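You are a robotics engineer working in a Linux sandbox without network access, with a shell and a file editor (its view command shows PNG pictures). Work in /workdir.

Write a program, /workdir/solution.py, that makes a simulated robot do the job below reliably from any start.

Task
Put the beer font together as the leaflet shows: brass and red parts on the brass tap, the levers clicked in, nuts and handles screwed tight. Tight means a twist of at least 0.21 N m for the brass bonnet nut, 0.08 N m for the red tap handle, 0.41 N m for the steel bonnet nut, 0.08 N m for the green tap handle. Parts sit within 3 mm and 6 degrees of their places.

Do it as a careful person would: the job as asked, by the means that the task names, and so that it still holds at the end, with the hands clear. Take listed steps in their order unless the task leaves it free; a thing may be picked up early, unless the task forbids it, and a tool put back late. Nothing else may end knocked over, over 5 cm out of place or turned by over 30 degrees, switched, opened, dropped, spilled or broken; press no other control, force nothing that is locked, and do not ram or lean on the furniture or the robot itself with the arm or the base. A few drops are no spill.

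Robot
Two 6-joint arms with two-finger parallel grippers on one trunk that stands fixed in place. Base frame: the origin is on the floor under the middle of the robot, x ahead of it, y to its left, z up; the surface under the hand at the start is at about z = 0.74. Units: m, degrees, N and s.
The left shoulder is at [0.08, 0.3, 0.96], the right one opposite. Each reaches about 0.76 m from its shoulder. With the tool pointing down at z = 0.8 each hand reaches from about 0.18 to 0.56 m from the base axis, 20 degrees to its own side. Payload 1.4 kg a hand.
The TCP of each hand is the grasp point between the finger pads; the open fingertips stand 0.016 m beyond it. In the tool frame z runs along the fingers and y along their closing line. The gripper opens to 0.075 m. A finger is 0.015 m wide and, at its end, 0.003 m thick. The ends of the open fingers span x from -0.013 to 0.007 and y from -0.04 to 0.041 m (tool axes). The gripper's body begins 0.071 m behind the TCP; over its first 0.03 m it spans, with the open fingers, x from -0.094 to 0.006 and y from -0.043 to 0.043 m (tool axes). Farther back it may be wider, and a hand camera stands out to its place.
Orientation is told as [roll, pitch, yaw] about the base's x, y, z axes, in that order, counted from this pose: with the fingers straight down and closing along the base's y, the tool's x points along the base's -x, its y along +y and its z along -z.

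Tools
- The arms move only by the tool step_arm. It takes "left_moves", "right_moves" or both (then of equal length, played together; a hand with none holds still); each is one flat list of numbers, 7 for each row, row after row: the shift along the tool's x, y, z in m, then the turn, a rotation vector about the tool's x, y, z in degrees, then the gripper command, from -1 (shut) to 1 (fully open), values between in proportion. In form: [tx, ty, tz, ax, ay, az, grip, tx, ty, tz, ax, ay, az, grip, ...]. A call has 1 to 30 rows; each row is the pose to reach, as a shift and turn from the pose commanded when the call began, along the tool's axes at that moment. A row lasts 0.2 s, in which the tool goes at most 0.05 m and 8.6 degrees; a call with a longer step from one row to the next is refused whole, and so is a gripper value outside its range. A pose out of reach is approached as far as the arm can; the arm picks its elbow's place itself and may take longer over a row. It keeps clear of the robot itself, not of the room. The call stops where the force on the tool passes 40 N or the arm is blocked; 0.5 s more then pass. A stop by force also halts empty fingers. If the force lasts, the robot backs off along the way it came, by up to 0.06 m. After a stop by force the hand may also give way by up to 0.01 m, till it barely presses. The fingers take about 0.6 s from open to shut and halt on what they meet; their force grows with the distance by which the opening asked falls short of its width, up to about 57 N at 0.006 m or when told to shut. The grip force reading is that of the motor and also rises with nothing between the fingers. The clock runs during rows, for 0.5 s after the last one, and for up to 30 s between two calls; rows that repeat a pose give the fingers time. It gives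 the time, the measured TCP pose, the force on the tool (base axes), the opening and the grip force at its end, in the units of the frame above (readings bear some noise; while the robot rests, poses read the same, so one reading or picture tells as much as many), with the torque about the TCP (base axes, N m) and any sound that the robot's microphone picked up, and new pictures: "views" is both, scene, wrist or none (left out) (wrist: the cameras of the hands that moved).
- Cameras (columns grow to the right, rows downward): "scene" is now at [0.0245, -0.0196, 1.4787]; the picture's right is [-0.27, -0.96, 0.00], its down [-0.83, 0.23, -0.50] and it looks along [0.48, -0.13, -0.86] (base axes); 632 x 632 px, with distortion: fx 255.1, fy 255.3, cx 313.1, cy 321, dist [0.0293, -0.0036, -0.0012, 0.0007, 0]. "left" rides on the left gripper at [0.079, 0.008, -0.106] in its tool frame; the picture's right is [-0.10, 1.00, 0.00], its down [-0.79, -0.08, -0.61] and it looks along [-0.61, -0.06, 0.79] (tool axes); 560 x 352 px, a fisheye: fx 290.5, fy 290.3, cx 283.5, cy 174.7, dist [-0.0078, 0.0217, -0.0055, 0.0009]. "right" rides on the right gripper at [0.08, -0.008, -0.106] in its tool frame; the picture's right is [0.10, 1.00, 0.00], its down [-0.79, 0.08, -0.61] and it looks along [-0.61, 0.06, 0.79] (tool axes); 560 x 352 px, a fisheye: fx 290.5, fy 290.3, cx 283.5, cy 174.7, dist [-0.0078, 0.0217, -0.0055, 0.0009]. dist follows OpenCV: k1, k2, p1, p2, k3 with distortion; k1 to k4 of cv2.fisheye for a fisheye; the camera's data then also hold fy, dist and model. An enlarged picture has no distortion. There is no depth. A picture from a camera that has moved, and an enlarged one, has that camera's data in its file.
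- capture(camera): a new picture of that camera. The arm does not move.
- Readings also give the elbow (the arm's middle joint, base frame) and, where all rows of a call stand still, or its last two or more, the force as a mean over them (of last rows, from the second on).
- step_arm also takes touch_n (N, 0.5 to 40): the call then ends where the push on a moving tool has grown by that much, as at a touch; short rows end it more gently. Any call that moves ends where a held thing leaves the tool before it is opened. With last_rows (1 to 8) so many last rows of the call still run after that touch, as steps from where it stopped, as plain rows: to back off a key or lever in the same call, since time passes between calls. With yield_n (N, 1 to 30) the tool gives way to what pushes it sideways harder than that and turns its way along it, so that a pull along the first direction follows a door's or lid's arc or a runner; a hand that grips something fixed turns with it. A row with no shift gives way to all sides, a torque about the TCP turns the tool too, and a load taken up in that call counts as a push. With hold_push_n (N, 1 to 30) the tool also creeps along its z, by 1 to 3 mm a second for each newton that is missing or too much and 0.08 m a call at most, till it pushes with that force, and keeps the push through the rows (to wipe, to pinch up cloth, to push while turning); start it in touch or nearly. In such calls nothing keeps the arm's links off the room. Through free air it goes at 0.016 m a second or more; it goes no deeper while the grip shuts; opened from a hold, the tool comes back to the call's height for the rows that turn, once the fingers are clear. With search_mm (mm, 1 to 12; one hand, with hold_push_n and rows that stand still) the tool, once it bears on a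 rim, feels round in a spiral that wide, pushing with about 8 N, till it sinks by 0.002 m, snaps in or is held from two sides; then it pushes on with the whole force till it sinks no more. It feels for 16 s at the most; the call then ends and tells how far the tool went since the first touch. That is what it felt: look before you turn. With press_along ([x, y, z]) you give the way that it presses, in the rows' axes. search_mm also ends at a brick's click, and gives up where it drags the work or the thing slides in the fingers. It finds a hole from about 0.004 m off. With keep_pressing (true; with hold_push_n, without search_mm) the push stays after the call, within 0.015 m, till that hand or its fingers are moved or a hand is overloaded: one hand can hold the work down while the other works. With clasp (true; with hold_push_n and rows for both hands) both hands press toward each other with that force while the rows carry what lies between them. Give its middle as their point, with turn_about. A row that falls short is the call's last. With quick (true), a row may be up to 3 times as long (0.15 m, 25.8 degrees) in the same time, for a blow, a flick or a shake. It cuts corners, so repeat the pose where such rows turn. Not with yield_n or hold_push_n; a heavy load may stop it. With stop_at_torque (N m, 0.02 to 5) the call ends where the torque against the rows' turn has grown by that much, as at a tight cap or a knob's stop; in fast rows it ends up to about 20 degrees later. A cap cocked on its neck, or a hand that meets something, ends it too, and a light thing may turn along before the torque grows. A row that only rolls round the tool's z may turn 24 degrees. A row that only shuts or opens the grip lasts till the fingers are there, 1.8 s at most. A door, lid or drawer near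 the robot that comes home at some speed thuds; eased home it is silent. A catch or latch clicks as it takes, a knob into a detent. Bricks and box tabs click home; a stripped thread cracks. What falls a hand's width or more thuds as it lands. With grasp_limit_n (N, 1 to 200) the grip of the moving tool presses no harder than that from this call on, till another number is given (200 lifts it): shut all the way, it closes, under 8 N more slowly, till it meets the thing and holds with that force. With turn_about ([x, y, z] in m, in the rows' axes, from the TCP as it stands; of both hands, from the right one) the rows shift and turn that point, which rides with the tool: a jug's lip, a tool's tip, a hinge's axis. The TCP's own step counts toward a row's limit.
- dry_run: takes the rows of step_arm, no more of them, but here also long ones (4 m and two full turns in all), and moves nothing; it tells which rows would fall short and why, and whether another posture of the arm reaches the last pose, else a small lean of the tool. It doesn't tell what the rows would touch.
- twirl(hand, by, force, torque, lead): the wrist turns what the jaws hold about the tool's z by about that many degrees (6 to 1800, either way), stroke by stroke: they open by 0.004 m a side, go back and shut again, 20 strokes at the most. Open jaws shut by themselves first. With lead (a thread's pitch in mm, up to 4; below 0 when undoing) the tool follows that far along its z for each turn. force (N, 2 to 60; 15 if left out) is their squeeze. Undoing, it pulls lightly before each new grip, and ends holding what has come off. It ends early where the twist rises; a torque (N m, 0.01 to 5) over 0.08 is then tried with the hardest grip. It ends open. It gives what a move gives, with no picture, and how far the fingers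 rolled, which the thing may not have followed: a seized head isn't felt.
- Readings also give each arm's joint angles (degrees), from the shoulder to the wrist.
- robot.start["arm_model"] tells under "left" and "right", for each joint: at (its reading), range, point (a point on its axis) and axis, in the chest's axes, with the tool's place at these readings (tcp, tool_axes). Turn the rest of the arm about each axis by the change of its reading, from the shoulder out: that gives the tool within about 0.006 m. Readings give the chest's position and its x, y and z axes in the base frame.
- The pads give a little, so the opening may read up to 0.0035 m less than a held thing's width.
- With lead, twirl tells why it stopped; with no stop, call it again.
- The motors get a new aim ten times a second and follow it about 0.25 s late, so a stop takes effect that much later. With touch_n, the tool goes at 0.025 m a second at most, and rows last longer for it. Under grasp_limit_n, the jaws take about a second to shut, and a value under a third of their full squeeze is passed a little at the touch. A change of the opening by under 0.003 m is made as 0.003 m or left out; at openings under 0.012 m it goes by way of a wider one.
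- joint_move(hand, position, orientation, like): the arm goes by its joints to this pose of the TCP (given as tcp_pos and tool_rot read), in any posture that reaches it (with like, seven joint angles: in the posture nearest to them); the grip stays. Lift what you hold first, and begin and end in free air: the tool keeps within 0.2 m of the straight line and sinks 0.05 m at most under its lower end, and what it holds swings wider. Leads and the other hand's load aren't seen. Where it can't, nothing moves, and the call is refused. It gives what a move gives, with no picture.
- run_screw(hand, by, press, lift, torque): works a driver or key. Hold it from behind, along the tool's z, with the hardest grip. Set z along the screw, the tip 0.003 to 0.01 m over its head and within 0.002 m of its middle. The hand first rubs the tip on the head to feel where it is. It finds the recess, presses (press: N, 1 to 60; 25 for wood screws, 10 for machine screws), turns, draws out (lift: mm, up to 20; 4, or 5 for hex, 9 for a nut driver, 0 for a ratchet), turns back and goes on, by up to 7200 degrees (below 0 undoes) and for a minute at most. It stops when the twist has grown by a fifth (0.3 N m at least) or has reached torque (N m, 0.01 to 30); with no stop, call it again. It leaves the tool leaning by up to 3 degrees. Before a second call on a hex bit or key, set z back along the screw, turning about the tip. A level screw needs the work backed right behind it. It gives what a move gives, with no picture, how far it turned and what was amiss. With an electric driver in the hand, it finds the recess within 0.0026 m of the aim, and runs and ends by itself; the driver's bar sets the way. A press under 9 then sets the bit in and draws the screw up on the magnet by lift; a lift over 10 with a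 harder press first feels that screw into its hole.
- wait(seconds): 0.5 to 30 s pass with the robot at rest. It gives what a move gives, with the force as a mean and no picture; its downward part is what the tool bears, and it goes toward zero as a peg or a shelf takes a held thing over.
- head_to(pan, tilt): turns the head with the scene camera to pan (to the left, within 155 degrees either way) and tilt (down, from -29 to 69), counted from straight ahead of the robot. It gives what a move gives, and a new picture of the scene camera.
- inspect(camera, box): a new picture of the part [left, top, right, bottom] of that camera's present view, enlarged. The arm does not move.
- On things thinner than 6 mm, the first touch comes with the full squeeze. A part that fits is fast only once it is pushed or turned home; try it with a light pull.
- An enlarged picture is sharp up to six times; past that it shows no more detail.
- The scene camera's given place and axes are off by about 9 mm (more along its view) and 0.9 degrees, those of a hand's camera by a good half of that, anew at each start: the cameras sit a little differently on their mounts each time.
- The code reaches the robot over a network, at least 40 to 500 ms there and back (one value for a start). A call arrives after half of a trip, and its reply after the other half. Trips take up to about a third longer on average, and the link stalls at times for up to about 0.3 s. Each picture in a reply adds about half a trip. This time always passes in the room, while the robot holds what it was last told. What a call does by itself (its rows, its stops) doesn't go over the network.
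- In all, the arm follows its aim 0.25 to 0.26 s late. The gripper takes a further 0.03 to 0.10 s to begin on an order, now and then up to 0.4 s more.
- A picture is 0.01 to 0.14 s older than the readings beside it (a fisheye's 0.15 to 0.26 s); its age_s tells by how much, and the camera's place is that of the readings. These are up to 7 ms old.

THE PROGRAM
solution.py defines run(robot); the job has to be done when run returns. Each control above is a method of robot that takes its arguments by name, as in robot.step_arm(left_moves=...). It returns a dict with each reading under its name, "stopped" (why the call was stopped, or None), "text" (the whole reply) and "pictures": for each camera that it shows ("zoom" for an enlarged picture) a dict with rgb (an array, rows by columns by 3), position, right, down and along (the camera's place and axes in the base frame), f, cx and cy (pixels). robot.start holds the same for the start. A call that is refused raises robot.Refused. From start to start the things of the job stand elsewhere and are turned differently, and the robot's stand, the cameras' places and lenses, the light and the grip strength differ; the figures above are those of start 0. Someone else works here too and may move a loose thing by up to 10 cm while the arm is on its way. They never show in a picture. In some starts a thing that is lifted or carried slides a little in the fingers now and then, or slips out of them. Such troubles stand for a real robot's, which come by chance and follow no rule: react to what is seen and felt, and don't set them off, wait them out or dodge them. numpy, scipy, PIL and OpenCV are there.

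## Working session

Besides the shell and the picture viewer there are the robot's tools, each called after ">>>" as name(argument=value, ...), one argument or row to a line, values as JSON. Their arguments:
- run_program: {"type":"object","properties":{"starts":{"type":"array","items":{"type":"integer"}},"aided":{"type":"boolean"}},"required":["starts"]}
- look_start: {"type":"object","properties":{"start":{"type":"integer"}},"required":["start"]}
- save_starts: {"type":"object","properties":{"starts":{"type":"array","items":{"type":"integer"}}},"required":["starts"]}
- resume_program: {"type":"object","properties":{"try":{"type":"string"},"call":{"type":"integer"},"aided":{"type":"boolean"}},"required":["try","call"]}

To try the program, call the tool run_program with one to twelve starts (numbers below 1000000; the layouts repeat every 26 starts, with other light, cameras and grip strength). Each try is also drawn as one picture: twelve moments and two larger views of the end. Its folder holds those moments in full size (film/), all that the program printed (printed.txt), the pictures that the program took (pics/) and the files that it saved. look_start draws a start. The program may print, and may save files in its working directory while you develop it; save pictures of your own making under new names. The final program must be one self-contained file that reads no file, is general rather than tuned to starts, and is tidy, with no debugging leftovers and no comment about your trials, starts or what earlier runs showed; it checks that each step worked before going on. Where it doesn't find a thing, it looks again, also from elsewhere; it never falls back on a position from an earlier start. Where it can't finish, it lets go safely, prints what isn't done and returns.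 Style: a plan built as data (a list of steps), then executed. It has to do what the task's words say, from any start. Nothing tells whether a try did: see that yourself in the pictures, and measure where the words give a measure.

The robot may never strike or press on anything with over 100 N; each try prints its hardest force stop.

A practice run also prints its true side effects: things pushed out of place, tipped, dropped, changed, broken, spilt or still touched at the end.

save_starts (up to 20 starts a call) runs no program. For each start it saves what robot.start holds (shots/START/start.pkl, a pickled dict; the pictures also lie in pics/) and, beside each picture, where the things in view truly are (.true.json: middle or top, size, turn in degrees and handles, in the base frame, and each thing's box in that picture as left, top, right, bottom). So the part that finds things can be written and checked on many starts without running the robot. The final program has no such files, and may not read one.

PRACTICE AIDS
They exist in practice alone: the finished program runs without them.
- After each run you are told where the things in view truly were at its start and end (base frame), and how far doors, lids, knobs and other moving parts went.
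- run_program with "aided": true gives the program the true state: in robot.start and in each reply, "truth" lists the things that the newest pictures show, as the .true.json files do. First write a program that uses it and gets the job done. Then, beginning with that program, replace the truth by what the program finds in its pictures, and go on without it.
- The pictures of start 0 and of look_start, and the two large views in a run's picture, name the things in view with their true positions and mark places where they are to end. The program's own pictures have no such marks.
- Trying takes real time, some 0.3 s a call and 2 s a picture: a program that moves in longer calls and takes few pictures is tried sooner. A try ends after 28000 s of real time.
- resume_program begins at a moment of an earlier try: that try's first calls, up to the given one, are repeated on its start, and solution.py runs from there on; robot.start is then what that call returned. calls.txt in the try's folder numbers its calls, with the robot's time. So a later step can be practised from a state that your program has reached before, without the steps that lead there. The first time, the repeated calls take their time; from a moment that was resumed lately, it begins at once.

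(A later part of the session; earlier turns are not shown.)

>>> run_program(
  starts=[4,7,8,10,11,12],
  aided=true,
)

```text
start 4: the program ran to its end; ended at 1802 s after 990 calls; force stops 0; side effects: none; picture: runs/038_start4/film.png
truly, at the start (base frame, m): white bearing ring middle [0.332, 0.292, 0.767], turned 94.0 degrees; brass collar middle [0.319, 0.408, 0.745], turned -15.0 degrees; red beer badge middle [0.432, 0.254, 0.797], turned -108.0 degrees; white bearing ring middle [0.364, -0.231, 0.767], turned 94.0 degrees; steel collar middle [0.533, -0.268, 0.745], turned -128.0 degrees; green beer badge middle [0.446, -0.258, 0.797], turned -87.0 degrees; brass tap lever middle [0.369, 0.119, 0.749], turned 158.0 degrees; brass bonnet nut middle [0.525, 0.306, 0.749], turned 77.0 degrees; red tap handle middle [0.302, 0.145, 0.752], turned 86.0 degrees; steel tap lever middle [0.326, -0.223, 0.755], turned 149.0 degrees; steel bonnet nut middle [0.302, -0.088, 0.749], turned -1.0 degrees; green tap handle middle [0.286, 0.006, 0.752], turned 143.0 degrees; red badge holder middle [0.442, 0.283, 0.755], turned -108.0 degrees; brass parts holder middle [0.333, 0.287, 0.757], turned -86.0 degrees; steel parts holder middle [0.365, -0.236, 0.757], turned -86.0 degrees; green badge holder middle [0.445, -0.228, 0.755], turned -87.0 degrees
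truly, at the end (base frame, m): white bearing ring middle [0.479, 0.072, 0.978], turned 162.0 degrees; brass collar middle [0.478, 0.072, 0.991], turned 15.0 degrees; red beer badge middle [0.562, 0.072, 1.017], turned -90.0 degrees; steel collar middle [0.478, -0.052, 0.991], turned -98.0 degrees; green beer badge middle [0.562, -0.052, 1.017], turned -90.0 degrees; brass tap lever middle [0.478, 0.072, 0.985], turned 97.0 degrees; brass bonnet nut middle [0.478, 0.072, 0.977], turned 145.0 degrees; red tap handle middle [0.478, 0.072, 1.044], turned 152.0 degrees; steel bonnet nut middle [0.478, -0.052, 0.977], turned -74.0 degrees; green tap handle middle [0.478, -0.052, 1.044], turned -101.0 degrees; brush strip middle [0.294, -0.612, 0.826], turned -90.0 degrees; brush strip middle [0.294, -0.664, 0.826], turned -90.0 degrees; brush strip middle [0.294, -0.716, 0.826], turned -90.0 degrees; folded teal t-shirt middle [0.207, 0.701, 0.79], turned -90.0 degrees; folded teal t-shirt middle [0.206, 0.696, 0.77], turned -89.0 degrees; brush strip middle [0.294, -0.768, 0.826], turned -90.0 degrees
[297] PRINT fit the brass nut: the arm did not get there: out of reach
[302] PRINT fit the brass nut: the arm did not get there: out of reach
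[990] PRINT The beer font is put together.

start 7: the program ran to its end; ended at 1883 s after 1025 calls; force stops 0; side effects: none; picture: runs/038_start7/film.png
truly, at the start (base frame, m): white bearing ring middle [0.422, 0.198, 0.767], turned 93.0 degrees; brass collar middle [0.635, 0.204, 0.745], turned 107.0 degrees; red beer badge middle [0.53, 0.178, 0.797], turned -95.0 degrees; white bearing ring middle [0.431, -0.314, 0.767], turned 106.0 degrees; steel collar middle [0.589, -0.285, 0.745], turned 131.0 degrees; green beer badge middle [0.614, -0.48, 0.797], turned -87.0 degrees; brass tap lever middle [0.433, 0.077, 0.746], turned 123.0 degrees; brass bonnet nut middle [0.399, -0.105, 0.749], turned 16.0 degrees; red tap handle middle [0.56, 0.386, 0.752], turned 87.0 degrees; steel tap lever middle [0.492, -0.455, 0.746], turned 19.0 degrees; steel bonnet nut middle [0.512, 0.09, 0.749], turned 108.0 degrees; green tap handle middle [0.452, -0.135, 0.764], turned -36.0 degrees; steel parts holder middle [0.433, -0.319, 0.757], turned -74.0 degrees; brass parts holder middle [0.422, 0.193, 0.757], turned -87.0 degrees; red badge holder middle [0.533, 0.208, 0.755], turned -95.0 degrees; green badge holder middle [0.613, -0.45, 0.755], turned -87.0 degrees
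truly, at the end (base frame, m): brass collar middle [0.578, -0.028, 0.991], turned 88.0 degrees; red beer badge middle [0.662, -0.028, 1.017], turned -90.0 degrees; white bearing ring middle [0.578, -0.152, 0.978], turned -150.0 degrees; steel collar middle [0.589, -0.285, 0.745], turned 131.0 degrees; green beer badge middle [0.662, -0.152, 1.017], turned -90.0 degrees; brass tap lever middle [0.578, -0.028, 0.985], turned -179.0 degrees; brass bonnet nut middle [0.578, -0.028, 0.977], turned 77.0 degrees; red tap handle middle [0.578, -0.028, 1.044], turned -112.0 degrees; steel tap lever middle [0.578, -0.152, 0.985], turned 173.0 degrees; steel bonnet nut middle [0.579, -0.152, 0.99], turned 165.0 degrees; green tap handle middle [0.452, -0.135, 0.764], turned -36.0 degrees; folded teal t-shirt middle [0.307, 0.601, 0.79], turned -90.0 degrees; folded teal t-shirt middle [0.306, 0.596, 0.77], turned -89.0 degrees; folded teal t-shirt middle [0.311, 0.602, 0.75], turned -91.0 degrees; brush strip middle [0.394, -0.712, 0.826], turned -90.0 degrees; brush strip middle [0.394, -0.764, 0.826], turned -90.0 degrees
[642] PRINT fit the steel nut: the arm did not get there: stopped in row 5 (right hand): the held thing left t
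[644] PRINT fit the steel nut: it slipped from the fingers
[717] PRINT fit the steel nut: it does not go all the way on
[771] PRINT fit the steel nut: it does not go all the way on
[825] PRINT fit the steel nut: it does not go all the way on
[905] PRINT fit the steel nut: it does not go all the way on
[962] PRINT fit the steel nut: it does not go all the way on
[1019] PRINT fit the steel nut: it does not go all the way on
[1025] PRINT Not done: fit the steel nut; screw the steel nut; fit the steel collar; fit the green handle; scr

start 8: the program ran to its end; ended at 1869 s after 910 calls; force stops 1, the hardest at 42 N; side effects: none; picture: runs/038_start8/film.png
truly, at the start (base frame, m): white bearing ring middle [0.387, 0.17, 0.767], turned 90.0 degrees; brass collar middle [0.353, 0.021, 0.745], turned -7.0 degrees; red beer badge middle [0.468, 0.225, 0.797], turned -99.0 degrees; white bearing ring middle [0.388, -0.38, 0.767], turned 91.0 degrees; steel collar middle [0.529, -0.508, 0.745], turned -93.0 degrees; green beer badge middle [0.517, -0.438, 0.797], turned -98.0 degrees; brass tap lever middle [0.435, 0.323, 0.746], turned 26.0 degrees; brass bonnet nut middle [0.576, 0.162, 0.749], turned -115.0 degrees; red tap handle middle [0.331, 0.277, 0.752], turned 168.0 degrees; steel tap lever middle [0.417, -0.25, 0.746], turned -143.0 degrees; steel bonnet nut middle [0.355, -0.247, 0.749], turned 1.0 degrees; green tap handle middle [0.372, -0.145, 0.752], turned 105.0 degrees; steel parts holder middle [0.388, -0.385, 0.757], turned -89.0 degrees; red badge holder middle [0.472, 0.254, 0.755], turned -99.0 degrees; brass parts holder middle [0.387, 0.165, 0.757], turned -90.0 degrees; green badge holder middle [0.521, -0.408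, 0.755], turned -98.0 degrees
truly, at the end (base frame, m): white bearing ring middle [0.528, -0.028, 0.978], turned 121.0 degrees; brass collar middle [0.528, -0.028, 0.991], turned 63.0 degrees; red beer badge middle [0.612, -0.028, 1.017], turned -90.0 degrees; steel collar middle [0.528, -0.152, 0.991], turned -23.0 degrees; green beer badge middle [0.612, -0.152, 1.017], turned -90.0 degrees; brass tap lever middle [0.528, -0.028, 0.985], turned 96.0 degrees; brass bonnet nut middle [0.528, -0.028, 0.977], turned -101.0 degrees; red tap handle middle [0.528, -0.028, 1.044], turned -23.0 degrees; steel bonnet nut middle [0.528, -0.152, 0.977], turned 53.0 degrees; green tap handle middle [0.528, -0.152, 1.044], turned -113.0 degrees; folded teal t-shirt middle [0.257, 0.601, 0.79], turned -90.0 degrees; folded teal t-shirt middle [0.256, 0.596, 0.77], turned -89.0 degrees; folded teal t-shirt middle [0.261, 0.602, 0.75], turned -91.0 degrees; brush strip middle [0.344, -0.712, 0.826], turned -90.0 degrees; brush strip middle [0.344, -0.764, 0.826], turned -90.0 degrees; steel parts holder middle [0.388, -0.385, 0.757], turned -89.0 degrees
[359] PRINT fit the brass collar: the arm did not get there: stopped in row 6 (left hand): the force on the to
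[910] PRINT The beer font is put together.

start 10: the program ran to its end; ended at 2238 s after 1116 calls; force stops 0; side effects: none; picture: runs/038_start10/film.png
truly, at the start (base frame, m): white bearing ring middle [0.33, 0.15, 0.767], turned 102.0 degrees; brass collar middle [0.527, 0.225, 0.745], turned -102.0 degrees; red beer badge middle [0.418, 0.175, 0.797], turned -97.0 degrees; white bearing ring middle [0.343, -0.396, 0.767], turned 92.0 degrees; steel collar middle [0.27, -0.224, 0.745], turned -49.0 degrees; green beer badge middle [0.441, -0.475, 0.797], turned -75.0 degrees; brass tap lever middle [0.463, 0.014, 0.746], turned -135.0 degrees; brass bonnet nut middle [0.592, 0.045, 0.749], turned 129.0 degrees; red tap handle middle [0.354, -0.012, 0.752], turned 169.0 degrees; steel tap lever middle [0.516, -0.524, 0.746], turned -14.0 degrees; steel bonnet nut middle [0.514, -0.314, 0.749], turned 78.0 degrees; green tap handle middle [0.356, -0.286, 0.76], turned 148.0 degrees; red badge holder middle [0.422, 0.204, 0.755], turned -97.0 degrees; steel parts holder middle [0.343, -0.401, 0.757], turned -88.0 degrees; green badge holder middle [0.433, -0.446, 0.755], turned -75.0 degrees; brass parts holder middle [0.331, 0.145, 0.757], turned -78.0 degrees
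truly, at the end (base frame, m): brass collar middle [0.478, -0.078, 0.991], turned -55.0 degrees; red beer badge middle [0.562, -0.078, 1.017], turned -90.0 degrees; white bearing ring middle [0.478, -0.202, 0.978], turned -159.0 degrees; steel collar middle [0.478, -0.202, 0.991], turned 30.0 degrees; green beer badge middle [0.562, -0.202, 1.017], turned -91.0 degrees; brass tap lever middle [0.478, -0.078, 0.985], turned -137.0 degrees; brass bonnet nut middle [0.478, -0.078, 0.977], turned 113.0 degrees; red tap handle middle [0.478, -0.078, 1.044], turned -175.0 degrees; steel tap lever middle [0.478, -0.202, 0.985], turned 174.0 degrees; steel bonnet nut middle [0.478, -0.202, 0.977], turned 55.0 degrees; green tap handle middle [0.478, -0.202, 1.044], turned -172.0 degrees; folded teal t-shirt middle [0.207, 0.551, 0.79], turned -90.0 degrees; folded teal t-shirt middle [0.206, 0.546, 0.77], turned -89.0 degrees; folded teal t-shirt middle [0.211, 0.552, 0.75], turned -91.0 degrees; brush strip middle [0.294, -0.762, 0.826], turned -90.0 degrees; steel parts holder middle [0.343, -0.401, 0.757], turned -88.0 degrees
[548] PRINT screw the red handle: it is not seen in its place
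[585] PRINT screw the red handle: it is not seen in its place
[932] PRINT fit the green handle: the tap is not clearly in sight
[939] PRINT fit the green handle: the tap is not clearly in sight
[973] PRINT fit the green handle: the tap is not clearly in sight
[980] PRINT fit the green handle: the tap is not clearly in sight
[1116] PRINT The beer font is put together.

start 11: the program ran to its end; ended at 1856 s after 913 calls; force stops 0; side effects: none; picture: runs/038_start11/film.png
truly, at the start (base frame, m): white bearing ring middle [0.404, 0.231, 0.767], turned 86.0 degrees; brass collar middle [0.542, 0.295, 0.745], turned 116.0 degrees; red beer badge middle [0.581, 0.13, 0.797], turned -57.0 degrees; white bearing ring middle [0.378, -0.328, 0.767], turned 91.0 degrees; steel collar middle [0.395, -0.17, 0.745], turned 138.0 degrees; green beer badge middle [0.461, -0.368, 0.797], turned -92.0 degrees; brass tap lever middle [0.329, 0.09, 0.746], turned -137.0 degrees; brass bonnet nut middle [0.373, -0.129, 0.749], turned -44.0 degrees; red tap handle middle [0.649, 0.114, 0.752], turned -72.0 degrees; steel tap lever middle [0.345, -0.034, 0.746], turned 125.0 degrees; steel bonnet nut middle [0.452, -0.489, 0.749], turned 88.0 degrees; green tap handle middle [0.592, -0.465, 0.752], turned 0.0 degrees; steel parts holder middle [0.378, -0.333, 0.757], turned -89.0 degrees; green badge holder middle [0.462, -0.338, 0.755], turned -92.0 degrees; brass parts holder middle [0.404, 0.226, 0.757], turned -94.0 degrees; red badge holder middle [0.565, 0.156, 0.755], turned -57.0 degrees
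truly, at the end (base frame, m): white bearing ring middle [0.528, -0.028, 0.978], turned 84.0 degrees; brass collar middle [0.528, -0.028, 0.991], turned 163.0 degrees; red beer badge middle [0.612, -0.028, 1.017], turned -90.0 degrees; steel collar middle [0.528, -0.152, 0.991], turned -152.0 degrees; green beer badge middle [0.612, -0.152, 1.017], turned -90.0 degrees; brass tap lever middle [0.528, -0.028, 0.985], turned 162.0 degrees; brass bonnet nut middle [0.528, -0.028, 0.977], turned 8.0 degrees; red tap handle middle [0.528, -0.028, 1.044], turned 161.0 degrees; steel tap lever middle [0.528, -0.152, 0.985], turned 153.0 degrees; steel bonnet nut middle [0.528, -0.152, 0.977], turned 176.0 degrees; green tap handle middle [0.528, -0.152, 1.044], turned -178.0 degrees; folded teal t-shirt middle [0.257, 0.601, 0.79], turned -90.0 degrees; folded teal t-shirt middle [0.256, 0.596, 0.77], turned -89.0 degrees; folded teal t-shirt middle [0.261, 0.602, 0.75], turned -91.0 degrees; brush strip middle [0.344, -0.712, 0.826], turned -90.0 degrees; brush strip middle [0.344, -0.764, 0.826], turned -90.0 degrees
[822] PRINT screw the green handle: the arm did not get there: out of reach
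[913] PRINT The beer font is put together.

start 12: the program ran to its end; ended at 1888 s after 948 calls; force stops 0; side effects: none; picture: runs/038_start12/film.png
truly, at the start (base frame, m): white bearing ring middle [0.378, 0.284, 0.767], turned 84.0 degrees; brass collar middle [0.546, 0.341, 0.745], turned 54.0 degrees; red beer badge middle [0.585, 0.158, 0.797], turned -99.0 degrees; white bearing ring middle [0.398, -0.344, 0.767], turned 96.0 degrees; steel collar middle [0.58, -0.2, 0.745], turned -147.0 degrees; green beer badge middle [0.497, -0.344, 0.797], turned -82.0 degrees; brass tap lever middle [0.433, 0.282, 0.746], turned 53.0 degrees; brass bonnet nut middle [0.356, -0.092, 0.749], turned 90.0 degrees; red tap handle middle [0.52, 0.143, 0.752], turned 0.0 degrees; steel tap lever middle [0.571, -0.442, 0.746], turned 166.0 degrees; steel bonnet nut middle [0.569, -0.305, 0.749], turned -59.0 degrees; green tap handle middle [0.326, -0.187, 0.752], turned 150.0 degrees; brass parts holder middle [0.377, 0.279, 0.757], turned -96.0 degrees; steel parts holder middle [0.399, -0.349, 0.757], turned -84.0 degrees; green badge holder middle [0.493, -0.315, 0.755], turned -82.0 degrees; red badge holder middle [0.59, 0.188, 0.755], turned -99.0 degrees
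truly, at the end (base frame, m): white bearing ring middle [0.528, 0.022, 0.978], turned 138.0 degrees; brass collar middle [0.528, 0.022, 0.991], turned 105.0 degrees; red beer badge middle [0.612, 0.022, 1.017], turned -89.0 degrees; steel collar middle [0.528, -0.102, 0.991], turned -158.0 degrees; green beer badge middle [0.612, -0.102, 1.017], turned -91.0 degrees; brass tap lever middle [0.528, 0.022, 0.985], turned 106.0 degrees; brass bonnet nut middle [0.528, 0.022, 0.977], turned 159.0 degrees; red tap handle middle [0.528, 0.022, 1.044], turned 99.0 degrees; steel bonnet nut middle [0.528, -0.102, 0.977], turned -51.0 degrees; green tap handle middle [0.528, -0.102, 1.044], turned 155.0 degrees; brush strip middle [0.344, -0.662, 0.826], turned -90.0 degrees; folded teal t-shirt middle [0.257, 0.651, 0.79], turned -90.0 degrees; folded teal t-shirt middle [0.256, 0.646, 0.77], turned -89.0 degrees; brush strip middle [0.344, -0.714, 0.826], turned -90.0 degrees; folded teal t-shirt middle [0.261, 0.652, 0.75], turned -91.0 degrees; brush strip middle [0.344, -0.766, 0.826], turned -90.0 degrees
[514] PRINT screw the red handle: it is not seen in its place
[552] PRINT screw the red handle: it is not seen in its place
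[590] PRINT screw the red handle: it is not seen in its place
[948] PRINT The beer font is put together.
```

```bash
cd /workdir; ls; wc -l src/*.py; ls -d */ | head -80; df -h /workdir | tail -1
```

```text
all.py
cal0.pkl
cal0.py
cal008.pkl
cal1.py
cal1_1.pkl
cal1_2.pkl
cal1_3.pkl
cal1_4.pkl
cal1_5.pkl
cal1_6.pkl
cal2.py
cals
dev.py
dev_old.py
devlib.py
e1.py
e10.py
e11.py
e12.py
e13.py
e14.py
e2.py
e3.py
e4.py
e5.py
e6.py
e7.py
e8.py
e9.py
ed.py
geo.py
go.sh
kin.py
mk.sh
nt.sh
o1.txt
o2.txt
off.py
off2.py
ortho.py
over.py
p1.py
p2.py
p3.py
p4.py
p5.py
pics
runs
sh.py
sheet.py
shots
solution.py
src
src_bak4
src_bak5
src_bak6
start0
t1.py
t10.py
t11.py
t12.py
t13.py
t14.py
t15.py
t16.py
t17.py
t18.py
t19.py
t2.py
t20.py
t21.py
t22.py
t23.py
t24.py
t3.py
t30.py
t31.py
t32.py
t33.py
t34.py
t35.py
t36.py
t37.py
t38.py
t39.py
t4.py
t40.py
t41.py
t42.py
t43.py
t44.py
t45.py
t46.py
t47.py
t48.py
t49.py
t5.py
t50.py
t51.py
t52.py
t53.py
t54.py
t55.py
t56.py
t57.py
t58.py
t59.py
t6.py
t7.py
t8.py
t9.py
truecam.py
tune.py
turns.py
yw.py
   257 src/a_core.py
   132 src/b_calib.py
   333 src/c_motion.py
   269 src/d_vision.py
    53 src/e_models.py
   264 src/f_scene.py
   280 src/g_plan.py
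   594 src/h_job.py
  2182 total
cals/
pics/
runs/
shots/
src/
src_bak4/
src_bak5/
src_bak6/
start0/
/dev/vda        252G  4.0G   78G   5% /
```

```bash
cd /workdir; cat src/h_job.py
```

```text
# ---------------------------------------------------------------------------------------------- the job

PARKED = {'left': pose([0.25, 0.55, 1.0], tool_axes(50 * DEG, 0)), 'right': pose([0.25, -0.55, 1.0], tool_axes(-50 * DEG, 0))}
FINE = (1.2 * MM, 0.5 * MM, 0.2 * MM)
ATTEMPTS = 8


def across(view, point):
    """Axes at a point whose z is a camera's line of sight."""
    return along(point, point - view.position)[:3, :3]


@dataclass
class Hold:
    """A part in a hand. Error is where the hand is seen to be at the tap, less where it is reckoned to be."""
    part: Part
    way: Way
    held: np.ndarray
    error: np.ndarray
    lead: np.ndarray = 0.0
    troubles: int = 0

    @property
    def frame(self):
        return shifted(self.way.hand.tool @ self.held, self.error)

    @property
    def load(self):
        points = apply(self.held, SKINS[self.part.kind][::3])
        return np.c_[points, np.zeros(len(points))]

    def tool_for(self, frame, rise=0.0):
        return shifted(frame @ inverse(self.held), UP * rise - self.error)


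class Job:
    """The steps of the plan, and what they share."""

    def __init__(self, robot):
        self.link = Link(robot)
        self.calibration = Calibration({side: Arm(robot.start, side) for side in PARKED})
        self.hands = [Hand(self.link, side, self.calibration) for side in PARKED]
        self.scene, self.head, self.hold, self.calibrated, self.attempt = Scene(), None, None, False, 0

    # ------------------------------------------------------------------ moving about

    def other(self, hand):
        return self.hands[hand is self.hands[0]]

    def busy(self, hand):
        return self.hold is not None and self.hold.way.hand is hand

    def make_room(self, hand, tools):
        """Park the other arm if it is near any of these poses."""
        other = self.other(hand)
        with_it, without = (hand.clearance(tools, hand.gap, solids) for solids in (other.solids(), []))
        if (with_it < np.minimum(without, 25 * MM)).any() and not self.busy(other):
            self.park(other)

    def travel(self, hand, goal, solids=None, margin=15 * MM):
        """Take a hand, with what it holds, along a free way to a pose."""
        other = self.other(hand)
        solids = self.scene.solids() if solids is None else solids
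        load = self.hold.load if self.busy(hand) else None
        way = hand.route(goal, hand.gap, solids + other.solids(), load, margin)
        if way is None and not self.busy(other) and not self.parked(other):
            way = other.route(PARKED[other.side], other.gap, self.scene.solids() + hand.solids())
            if way is not None:
                unhindered(other.follow(way))
                way = hand.route(goal, hand.gap, solids + other.solids(), load, margin)
        if way is None:
            way = hand.route(goal, hand.gap, solids + other.solids(), load, margin / 2)
        if way is None:
            raise Trouble('there is no free way')
        unhindered(hand.follow(way))

    def parked(self, hand):
        return np.linalg.norm((hand.tool - PARKED[hand.side])[:3, 3]) < 40 * MM

    def park(self, *hands):
        for hand in hands:
            if not self.parked(hand):
                self.travel(hand, PARKED[hand.side])

    # ------------------------------------------------------------------ getting to know the bench

    def prepare(self):
        """Find the font, calibrate both arms against the grain of the bench, and find the parts."""
        scene = self.scene
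        if self.head is None:
            for hand in self.hands:
                hand.move(shifted(hand.tool, UP * 0.08), 0.04)
                hand.move(PARKED[hand.side], 0.04)
            self.head = Head(self.link, self.calibration)
        scene.find_font(self.head)
        scene.map_bench(self.head, 1 * MM)
        solids = scene.solids() + [block(scene.font, (-250, -600, 0), (200, 600, 105))]
        for hand in self.hands:
            self.sight_bench_from(hand, calibration_poses(hand, scene, solids + self.other(hand).solids(), 16), solids)
        if self.calibration.fit(self.head.lens.told) > 0.8:
            self.calibration.sights.clear()
            raise Trouble('the pictures of the hands and of the head disagree')
        self.calibrated = True
        scene.find_font(self.head)
        scene.survey(self.head)

    def sight_bench_from(self, hand, tools, solids, wanted=9):
        """Collect sights of the bench from the first of some poses, the nearest each time, and from further ones if need be.

        The fingertips are in all of these pictures, and show how the camera sits on the hand.
        """
        waiting, spare, views = list(tools[:wanted]), list(tools[wanted:]), []
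        while waiting:
            tool = waiting.pop(int(np.argmin(abs(hand.joints(np.array(waiting)) - hand.q).sum(1))))
            self.travel(hand, tool, solids, 25 * MM)
            self.link.pause()
            view = hand.look()
            sight = sight_bench(self.scene.bench, view)
            if sight:
                self.calibration.sights.append((hand.side, hand.q, view, *sight))
                view.frame, view.screens = hand.mount, []
                views.append(view)
            elif spare:
                waiting.append(spare.pop(0))
        self.travel(hand, PARKED[hand.side], solids, 25 * MM)
        if len(views) < 6:
            raise Trouble(f'the {hand.side} camera sees too little of the bench')
        tips, _ = fit(views, fingertips(hand.gap), np.eye(4), freedom((4, 4, 5), axes=hand.mount[:3, :3]), blurs=(2.5 * MM, 1 * MM, 0.3 * MM), pull=0.001)
        self.calibration.tips[hand.side] = hand.mount, (inverse(hand.mount) @ tips)[:3, 3]

    # ------------------------------------------------------------------ on the bench

    def look_again(self, part):
        """Search the bench with the hands' cameras for a part that the head doesn't find."""
        scene = self.scene
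        for side in (0.16, -0.16, 0.4, -0.4):
            hand, spot = self.hands[side < 0], apply(scene.font, [-0.02, side, 0])
            self.park(self.other(hand))
            tool = overlook_pose(hand, spot, scene.solids() + self.other(hand).solids())
            if tool is None:
                continue
            self.travel(hand, tool)
            self.link.pause()
            views = [hand.look(spot + [x, y, 0], 0.13) for x in (-0.1, 0.1) for y in (-0.1, 0.1)]
            if scene.choose(part, scene.lying_loose(part, BenchMap(views, spot, (0.21, 0.21), 0.8 * MM, scene.area())), 0.25):
                return
        raise Trouble('it is not found')

    def spot_on_bench(self, hand, part, frame):
        """The pose of a part that lies under a hand, near a guess, and how well it fits the picture."""
        self.link.pause()
        middle = MIDDLES[part.kind]
        view = hand.look(apply(frame, middle), 0.025 + middle[2])
        ray = unit(apply(frame, middle) - view.position)
        side = unit(np.cross(UP, ray))
        up = np.cross(ray, side)
        deep = np.array([1, 1, 0.2]) * up
        ways = [np.r_[3.5 * MM * side, 0, 0, 0], np.r_[3 * MM * deep / (deep @ up), 0, 0, 0]]
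        if frame[2, 2] < 0.7:
            ways += [np.r_[0, 0, 0, 3 * DEG * UP], np.r_[0, 0, 0, 2 * DEG * frame[:3, 1]]]
        guesses = [frame]
        if part.kind == 'lever':
            guesses += [turned(frame, apply(frame, middle), rotation(np.pi * axis)) for axis in (UP, frame[:3, 0])]
        fits = [fit([view], part.shape, guess, ways, middle, (1.4 * MM, 0.6 * MM, 0.25 * MM), cover=self.scene.things([part]), pull=0.008) for guess in guesses]
        return max(fits, key=lambda item: item[1] + 0.03 * (item is fits[0]))

    def fetch(self, part):
        """Pick a part up, unless it turns out to lie otherwise than its grip was chosen for."""
        if part.frame is None:
            self.look_again(part)
        way = Planner(self.hands, self.scene, part, self.attempt).way()
        if way.hand is None:
            self.scene.refute(part)
            raise Trouble('no hand can take it')
        hand, grip = way.hand, way.grip
        rise = HOVER * upward(way.source @ grip.tool)
        hand.open(grip.opening)
        self.make_room(hand, shifted(way.source @ grip.tool, [0 * rise, rise]))
        self.travel(hand, shifted(way.source @ grip.tool, rise))
        for _ in range(3):
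            hand.come_down(shifted(way.source @ grip.tool, rise))
            frame, score = self.spot_on_bench(hand, part, way.source)
            if score < 0.28:
                self.scene.refute(part)
                raise Trouble('it is not where it was seen')
            if frame[:3, 2] @ way.source[:3, 2] < 0.9:
                part.frame = rested(part.kind, frame, hand.camera(hand.tool)[:3, 3], solids_of(self.scene.supports()))
                return
            change, way.source = np.linalg.norm(apply(frame - way.source, grip.tool[:3, 3])), frame
            if change < 4 * MM:
                break
        goal = way.source @ grip.tool
        hand.come_down(shifted(goal, 0.6 * rise), hand.lead)
        hand.move(goal, 8 * MM)
        if np.linalg.norm((hand.tool - goal)[:3, 3]) > 2 * MM:
            hand.move(goal)
        self.grasp(part, way, way.source)
        hand.move(shifted(hand.tool, UP * 40 * MM), 8 * MM)
        self.check_hold()

    def grasp(self, part, way, frame):
        """Close the fingers on a part that is in a pose."""
        hand, grip = way.hand, way.grip
        hand.squeeze(FITTINGS[part.kind].squeeze)
        if abs(hand.gap - grip.width) > 5 * MM:
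            self.scene.refute(part)
            raise Trouble('the fingers did not close on it')
        held = shifted(inverse(grip.tool), (inverse(hand.tool) @ frame @ grip.tool)[:3, 3] * [1, 0, 1])
        part.frame, self.hold = None, Hold(part, way, held, np.zeros(3))

    def check_hold(self):
        hold = self.hold
        if abs(hold.way.hand.gap - hold.way.grip.width) > 5 * MM:
            self.hold = None
            raise Trouble('it slipped from the fingers')

    def lay_down(self, frame):
        """Set the held part down on the bench in a pose."""
        hold = self.hold
        hand, part = hold.way.hand, hold.part
        hold.error = np.zeros(3)
        goal = hold.tool_for(frame, 0.5 * MM)
        above = shifted(goal, UP * HOVER)
        self.make_room(hand, np.array([goal, above]))
        self.travel(hand, above)
        hand.come_down(above)
        self.check_hold()
        hand.move(goal, 6 * MM)
        hand.open(hold.way.grip.opening)
        part.frame, part.way, self.hold = frame, None, None
        hand.move(shifted(hand.tool, HOVER * upward(hand.tool)), 10 * MM)

    # ------------------------------------------------------------------ at the tap

    def post_spotter(self, hand, part, frame):
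        """Bring the idle hand's camera to bear on a part at the tap. Returns that hand, or the head if it can't."""
        spotter = self.other(hand)
        tool = spotter_pose(spotter, hand, self.scene, part, frame, self.attempt)
        if tool is None:
            return self.head
        if not np.allclose(tool, spotter.tool):
            self.travel(spotter, tool, margin=20 * MM)
        return spotter

    def register(self, view, part, frame):
        """Shift a picture's camera till the tap appears where it is reckoned to be; the part, at a pose, covers some of it."""
        mount, shape, cover = self.scene.mount(part), self.scene.stack(part), [(part.shape, frame)] + self.scene.things_round(part)
        axes, grid = across(view, mount[:3, 3]), np.array(list(itertools.product(np.arange(-9, 9.1, 0.6), repeat=2)))
        guesses = shifted(mount, grid * MM @ axes.T[:2])
        scores = Match(view, shape, mount, 1.5 * MM, cover).score(guesses, 0.6 * MM) - 0.0005 * (grid ** 2).sum(1)
        found, score = fit([view], shape, guesses[scores.argmax()], freedom((0.4, 0.4, 2), (0, 0, 0.5), axes), blurs=FINE[1:], cover=cover)
        if score < 0.2:
            raise Trouble('the tap is not clearly in sight')
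        shift = axes[:, :2] @ axes.T[:2] @ (mount - found)[:3, 3]
        view.shift(shift)
        return shift

    def focus(self, part, frame):
        """The middle and the half size of what a picture of a part at the tap has to show."""
        low = self.scene.mount(part)[:3, 3] - UP * 30 * MM
        high = frame[:3, 3] + UP * max(min(2 * MIDDLES[part.kind][2], 60 * MM), low[2] + 68 * MM - frame[2, 3])
        return (low + high) / 2, 0.5 * (high - low)[2] + 12 * MM

    def observe(self, spotter, size=1.5):
        """See where the held part is against its place on the tap; size is how far off the hand may be, in millimetres.

        The hand's own camera tells two directions, and the spotter's the one along the first one's line of sight.
        Between the flat pads the part can only slide or swing, which is believed if it fits clearly better.
        """
        hold, scene = self.hold, self.scene
        hand, part = hold.way.hand, hold.part
        self.link.pause()
        self.check_hold()
        own, side = (eye.look(*self.focus(part, hold.frame)) for eye in (hand, spotter))
        own.shift(hold.error)
        hold.error = hold.error + self.register(own, part, hold.frame)
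        side.screens = screens = hand.screens(shifted(hand.tool, hold.error))
        self.register(side, part, hold.frame)
        side.screens = screens
        pinch, fits = UP * apply(hold.way.grip.tool, [0, 0, 9 * MM])[2], []
        deeper = freedom((0, 0, size), axes=across(own, scene.mount(part)[:3, 3]))
        for slide, swing, blurs in ((0.4, (0.6, 0.8, 0.6), FINE), (2.5, (1.5, 6, 1.5), (2 * MM, *FINE))):
            ways = [np.r_[freedom((slide, 0, slide), swing, hand.tool[:3, :3]), share * deeper] for share in (0, 1)]
            fits.append(fit([own, side], part.shape, hold.frame, ways, pinch, blurs, cover=[(scene.stack(part), scene.mount(part))] + scene.things_round(part)))
        (in_hand, frame), score = max(fits, key=lambda item: item[1] + 0.04 * (item is fits[0]))
        if score < 0.2:
            raise Trouble('it is not clearly seen in the hand')
        hold.error = hold.error + (frame - in_hand)[:3, 3]
        hold.held = inverse(shifted(hand.tool, hold.error)) @ frame
        return inverse(hold.way.target) @ frame

    def line_up(self, spotter):
        """Bring the held part upright and in line, just over where it enters."""
        hold = self.hold
        hand, fitting, leads = hold.way.hand, FITTINGS[hold.part.kind], []
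        for _ in range(4):
            hand.come_down(hold.tool_for(hold.way.target, fitting.entry + 4 * MM), np.mean(leads or [hold.lead], 0))
            leads.append(hand.lead)
            seen = self.observe(spotter)
            if np.linalg.norm(apply(seen, UP * fitting.hole)[:2]) < 0.8 * MM and seen[2, 2] > np.cos(2.5 * DEG):
                break

    def lower(self, height, step):
        """Take the held part straight down to a height over the tap."""
        hold = self.hold
        hold.way.hand.move(shifted(hold.way.hand.tool, UP * (height - (hold.frame - hold.way.target)[2, 3])), step)

    def thread_on(self, spotter):
        """Lower the held part till it has entered, lining it up anew whenever it is held up."""
        hold = self.hold
        hand, fitting = hold.way.hand, FITTINGS[hold.part.kind]
        for attempt in range(5):
            self.line_up(spotter)
            self.lower(fitting.entry - 5 * MM, 2 * MM)
            seen = self.observe(spotter)
            if seen[2, 3] > fitting.entry - 2.5 * MM and np.linalg.norm(apply(seen, UP * fitting.hole)[:2]) < 2.5 * MM:
                hand.press(wiggle(2, 2 + attempt / 2))
                seen = self.observe(spotter)
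            if seen[2, 3] < fitting.entry - 2.5 * MM:
                return
        raise Trouble('it does not go on')

    def slide_home(self, spotter):
        """Take a part that has entered down to where it is let go."""
        fitting = FITTINGS[self.hold.part.kind]
        for attempt in range(3):
            self.lower(fitting.release, 4 * MM)
            if attempt:
                self.hold.way.hand.press(wiggle(2, 1 + attempt))
            if self.observe(spotter)[2, 3] < fitting.release + 2 * MM:
                self.let_go()
                return
        raise Trouble('it does not go all the way on')

    def click_in(self):
        """Push a lever that has entered home till it snaps. If nothing is heard, it has to stand a pull."""
        self.link.sounds.clear()
        self.lower(FITTINGS['lever'].seat, 4 * MM)
        for force in (6, 10, 14, 18, 22):
            if 'snap' not in ' '.join(self.link.sounds):
                self.hold.way.hand.press(wiggle(force, 1.5))
        if 'snap' in ' '.join(self.link.sounds):
            self.let_go()
        else:
            self.lift_off()
        if self.hold is not None:
            raise Trouble('it does not click in')

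    def let_go(self):
        """Leave the held part on the tap."""
        hold, self.hold = self.hold, None
        hand, part = hold.way.hand, hold.part
        part.frame, part.fitted = shifted(hold.way.target, UP * resting_height(part)), True
        hand.open(hold.way.grip.width + 16 * MM)
        hand.move(hand.tool @ RETREAT, 10 * MM)

    def lift_off(self):
        """Raise the held part clear of the tap if it is on it. If it doesn't come along, it is left there."""
        hold = self.hold
        hand, below = hold.way.hand, (hold.way.target - hold.frame)[:3, 3] + UP * FITTINGS[hold.part.kind].ready
        if hold.way.to_tap and np.linalg.norm(below[:2]) < 20 * MM and below[2] > 0:
            start, aim = hand.tool, hand.arm.solve(hand.aim)
            hand.follow(line(start, shifted(start, UP * below[2]), 4 * MM), hand.lead)
            if (hand.tool - start)[2, 3] < below[2] - 18 * MM:
                hand.send([aim])
                self.let_go()

    def put_on(self):
        """Carry the held part to its tap, put it on, let go and see that it is there."""
        hold = self.hold
        hand, part, target, fitting = hold.way.hand, hold.part, hold.way.target, FITTINGS[hold.part.kind]
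        ready = hold.tool_for(target, fitting.ready)
        self.make_room(hand, np.array([ready, hold.tool_for(target, fitting.release) @ RETREAT]))
        part.way = hold.way
        self.travel(hand, shifted(ready, UP * 8 * MM))
        hand.come_down(ready)
        hold.lead = hand.lead
        self.check_hold()
        spotter = self.post_spotter(hand, part, hold.frame)
        self.observe(spotter, 3)
        self.thread_on(spotter)
        if part.kind == 'lever':
            self.click_in()
        else:
            self.slide_home(spotter)
        self.confirm(part, [hand, spotter], resting_height(part))

    def height_on_tap(self, part, eyes, lowest, highest):
        """How high a part is seen on its tap, and how well it fits the pictures there."""
        mount, views, fits = self.scene.mount(part), [], []
        self.link.pause()
        for eye in eyes:
            views.append(eye.look(*self.focus(part, shifted(mount, UP * highest))))
            views[-1].screens += [screen for hand in self.hands if hand is not eye for screen in hand.screens(hand.tool)]
            self.register(views[-1], part, shifted(mount, UP * lowest))
        for height in np.arange(lowest, highest, 2 * MM):
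            ways = freedom((0.4, 0.4, 0.5), (1.5, 1.5, 0))
            fits.append(fit(views, part.shape, shifted(mount, UP * height), ways, blurs=FINE[1:], cover=[(self.scene.stack(part), mount)] + self.scene.things_round(part)))
        found, score = max(fits, key=lambda item: item[1] + 0.04 * (item is fits[0]))
        return (found - mount)[2, 3], score

    def confirm(self, part, eyes, height):
        seen, score = self.height_on_tap(part, eyes, height, height + 9 * MM)
        if score < 0.15 or seen > height + 2 * MM:
            raise Trouble('it is not seen in its place')
        part.way = None

    def look_on_tap(self, part):
        """After a mishap at the tap, see whether the part is on it. If it may not be home, take hold of it again."""
        way, fitting, rest = part.way, FITTINGS[part.kind], resting_height(part)
        hand, tool = way.hand, way.target @ way.grip.tool
        hand.open(way.grip.width + 16 * MM)
        self.travel(hand, shifted(tool, UP * fitting.entry) @ RETREAT)
        eyes = [hand, self.post_spotter(hand, part, shifted(way.target, UP * rest))]
        height, score = self.height_on_tap(part, eyes, rest, fitting.entry + 3 * MM)
        if score > 0.36 or part.fitted:
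            part.frame = shifted(way.target, UP * height)
            part.fitted = height < rest + 2 * MM and (part.fitted or part.kind != 'lever')
            if not part.fitted:
                hand.move(shifted(tool, UP * height) @ RETREAT)
                hand.move(shifted(tool, UP * height), 10 * MM)
                self.grasp(part, way, part.frame)
                self.lift_off()
        part.way = None

    def fit(self, kind, tap):
        """Put a part on its tap, if need be by way of a spot on the bench where it can be gripped anew."""
        part = self.scene.parts[kind, tap]
        if part.way is not None and self.hold is None:
            self.look_on_tap(part)
        for _ in range(12):
            if part.fitted:
                return
            if self.hold is None:
                self.fetch(part)
            elif self.hold.way.to_tap:
                self.put_on()
            else:
                self.lay_down(self.hold.way.target)
        raise Trouble('there is no good grip on it')

    # ------------------------------------------------------------------ screwing

    def embrace(self, part):
        """Bring open fingers round a part on its tap, and see from both ends of their stroke where its axis is.

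        Returns the hand, its poses along the stroke, a point on the axis, and the lead that makes up for the arm's sag.
        """
        mount = self.scene.mount(part)[:3, 3]
        hand, held, headings = stroke_plan(self.hands, self.scene, part)
        arc = pose(part.frame[:3, 3], about(2, headings)) @ held
        hand.open(THREADS[part.kind, part.tap].width + 22 * MM)
        self.make_room(hand, arc)
        self.travel(hand, arc[0] @ RETREAT)
        unhindered(hand.follow(shifted(line(hand.tool, arc[0], 10 * MM), UP * 2 * MM)))
        rows, shifts, leads = [], [], []
        for way in (arc, arc[::-1]):
            unhindered(hand.follow(shifted(way, UP * 2 * MM)))
            self.link.pause()
            view = hand.look(*self.focus(part, part.frame))
            rows.append(across(view, mount).T[:2])
            shifts.append(rows[-1] @ self.register(view, part, part.frame))
            leads.append(hand.lead)
        error = np.linalg.lstsq(np.concatenate(rows + [0.2 * np.eye(3)]), np.concatenate(shifts + [np.zeros(3)]), rcond=None)[0]
        return hand, shifted(arc, -error - UP * (part.frame[2, 3] - mount[2])), mount - error, np.mean(leads, 0)

    def screw(self, kind, tap):
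        """Run a part down its thread stroke by stroke, backing it off if it jams on the way, and tighten it."""
        part, fitting, thread = self.scene.parts[kind, tap], FITTINGS[kind], THREADS[kind, tap]
        hand, arc, centre, lead = self.embrace(part)
        mount, depth = self.scene.mount(part), fitting.release - fitting.seat
        sink = depth / (2 * np.pi * thread.turns) * np.linalg.norm(rotation_vector(inverse(arc[0])[:3, :3] @ arc[:, :3, :3]), axis=1)
        height, twists, jams = (part.frame - mount)[2, 3], [], 0
        for count in range(int(2 * depth / sink[-1]) + 4):
            stroke = shifted(arc, UP * (height - sink[:, None] - (count < 2) * 1.5 * MM))
            stop = self.turn(hand, thread, stroke, lead)
            height = max(height - sink[np.linalg.norm(stroke - hand.tool, axis=(1, 2)).argmin()], fitting.seat)
            part.frame = shifted(mount, UP * height)
            jams = jams + 1 if stop and height > fitting.seat + 0.4 * depth else 0
            if jams == 2:
                self.turn(hand, thread, stroke[::-1], lead)
                height, jams = min(height + sink[-1], fitting.release), 0
            elif height == fitting.seat or stop and not jams:
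                squeeze = thread.squeezes[min(len(twists) + 1, len(thread.squeezes) - 1)]
                twists.append(self.tighten(hand, thread, squeeze, shifted(arc[0], UP * height), centre, lead))
                if twists[-1] > thread.aim or len(twists) > 2 and min(twists[-2:]) > thread.needed + 0.1:
                    break
        else:
            raise Trouble('it does not get tight')
        hand.move(hand.tool @ RETREAT, 10 * MM)
        self.confirm(part, [hand, self.post_spotter(hand, part, part.frame)], fitting.seat)

    def turn(self, hand, thread, stroke, lead):
        """One quick stroke with a light grip. Returns whether the twist cut it short."""
        unhindered(hand.follow(stroke[0], lead))
        hand.squeeze(thread.squeezes[0])
        if abs(hand.gap - thread.width) > 5 * MM:
            raise Trouble('the fingers did not close on it')
        stop = hand.follow(stroke[1:], lead, stop_at_torque=thread.stop)
        hand.open(thread.width + 12 * MM)
        return bool(stop)

    def tighten(self, hand, thread, squeeze, tool, centre, lead):
        """Turn on in small steps with a firm grip. Returns the greatest twist that was read over two steps running."""
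        unhindered(hand.follow(tool, lead))
        hand.squeeze(squeeze)
        before = greatest = 0.0
        for angle in np.radians(range(3, 43, 3)):
            stop = hand.follow([turned(tool, centre, about(2, -angle))] * 2, lead)
            twist = (hand.reading('wrist_torque') + np.cross(hand.tool[:3, 3] - centre, hand.reading('contact_force')))[2]
            before, greatest = twist, max(greatest, min((before + twist) / 2, before + 0.1))
            if stop or greatest > thread.aim:
                break
        hand.open(thread.width + 14 * MM)
        return greatest

    # ------------------------------------------------------------------ the whole

    def finish(self):
        self.park(*self.hands)

    def bear(self, action, *arguments):
        """Do something; returns the trouble that it ran into, or None."""
        try:
            action(*arguments)
        except (Trouble, self.link.robot.Refused, ValueError) as trouble:
            return trouble
        return None

    def withdraw(self, hand):
        """Open a hand that carries nothing, and take it away."""
        if hand.grip == -1 and not self.busy(hand):
            hand.open(hand.gap + 16 * MM)
        if not self.parked(hand) and hand.clearance(hand.tool[None], hand.gap, self.scene.solids())[0] < 15 * MM:
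            hand.move(hand.tool @ RETREAT, 10 * MM)

    def recover(self, giving_up):
        """Get ready for another attempt: keep a held part once; otherwise put it back, clear the view and look anew."""
        if self.hold is not None:
            self.bear(self.lift_off)
        if self.hold is not None:
            self.hold.troubles += 1
            if self.hold.troubles == 1 and not giving_up:
                return
            self.bear(self.lay_down, self.hold.way.source)
        for action in (self.withdraw, self.park, self.park) if self.scene.font is not None else ():
            for hand in self.hands:
                self.bear(action, hand)
        if self.calibrated and not giving_up:
            self.bear(self.scene.survey, self.head)

    def execute(self, plan):
        for done, (action, *arguments) in enumerate(plan):
            for self.attempt in range(ATTEMPTS):
                trouble = self.bear(getattr(self, action), *arguments)
                if trouble is None:
                    break
                print(f'{describe(action, *arguments)}: {trouble}')
                self.recover(self.attempt == ATTEMPTS - 1)
            else:
                print('Not done: ' + '; '.join(describe(*step) for step in plan[done:]))
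                return
        print('The beer font is put together.')


def resting_height(part):
    """Where a part comes to rest on its tap when it is let go."""
    return FITTINGS[part.kind].release if part.screwed else FITTINGS[part.kind].seat


def wiggle(down, sideways):
    """Forces that push down while they circle twice."""
    angles = np.linspace(0, 4 * np.pi, 9)
    return [(0, 0, -down)] + list(np.c_[sideways * np.cos(angles), sideways * np.sin(angles), np.full(9, -down)]) + [(0, 0, -down)]


def describe(action, *part):
    return f'{action} the {Part(*part)}' if part else action


TAP_STEPS = [('fit', 'lever'), ('fit', 'ring'), ('fit', 'nut'), ('screw', 'nut'), ('fit', 'collar'), ('fit', 'handle'), ('screw', 'handle')]
PLAN = [
    ('prepare',),
    ('fit', 'badge', 'brass'),
    ('fit', 'badge', 'steel'),
    *[(action, kind, tap) for tap in ('brass', 'steel') for action, kind in TAP_STEPS],
    ('finish',),
]


def run(robot):
    Job(robot).execute(PLAN)
```

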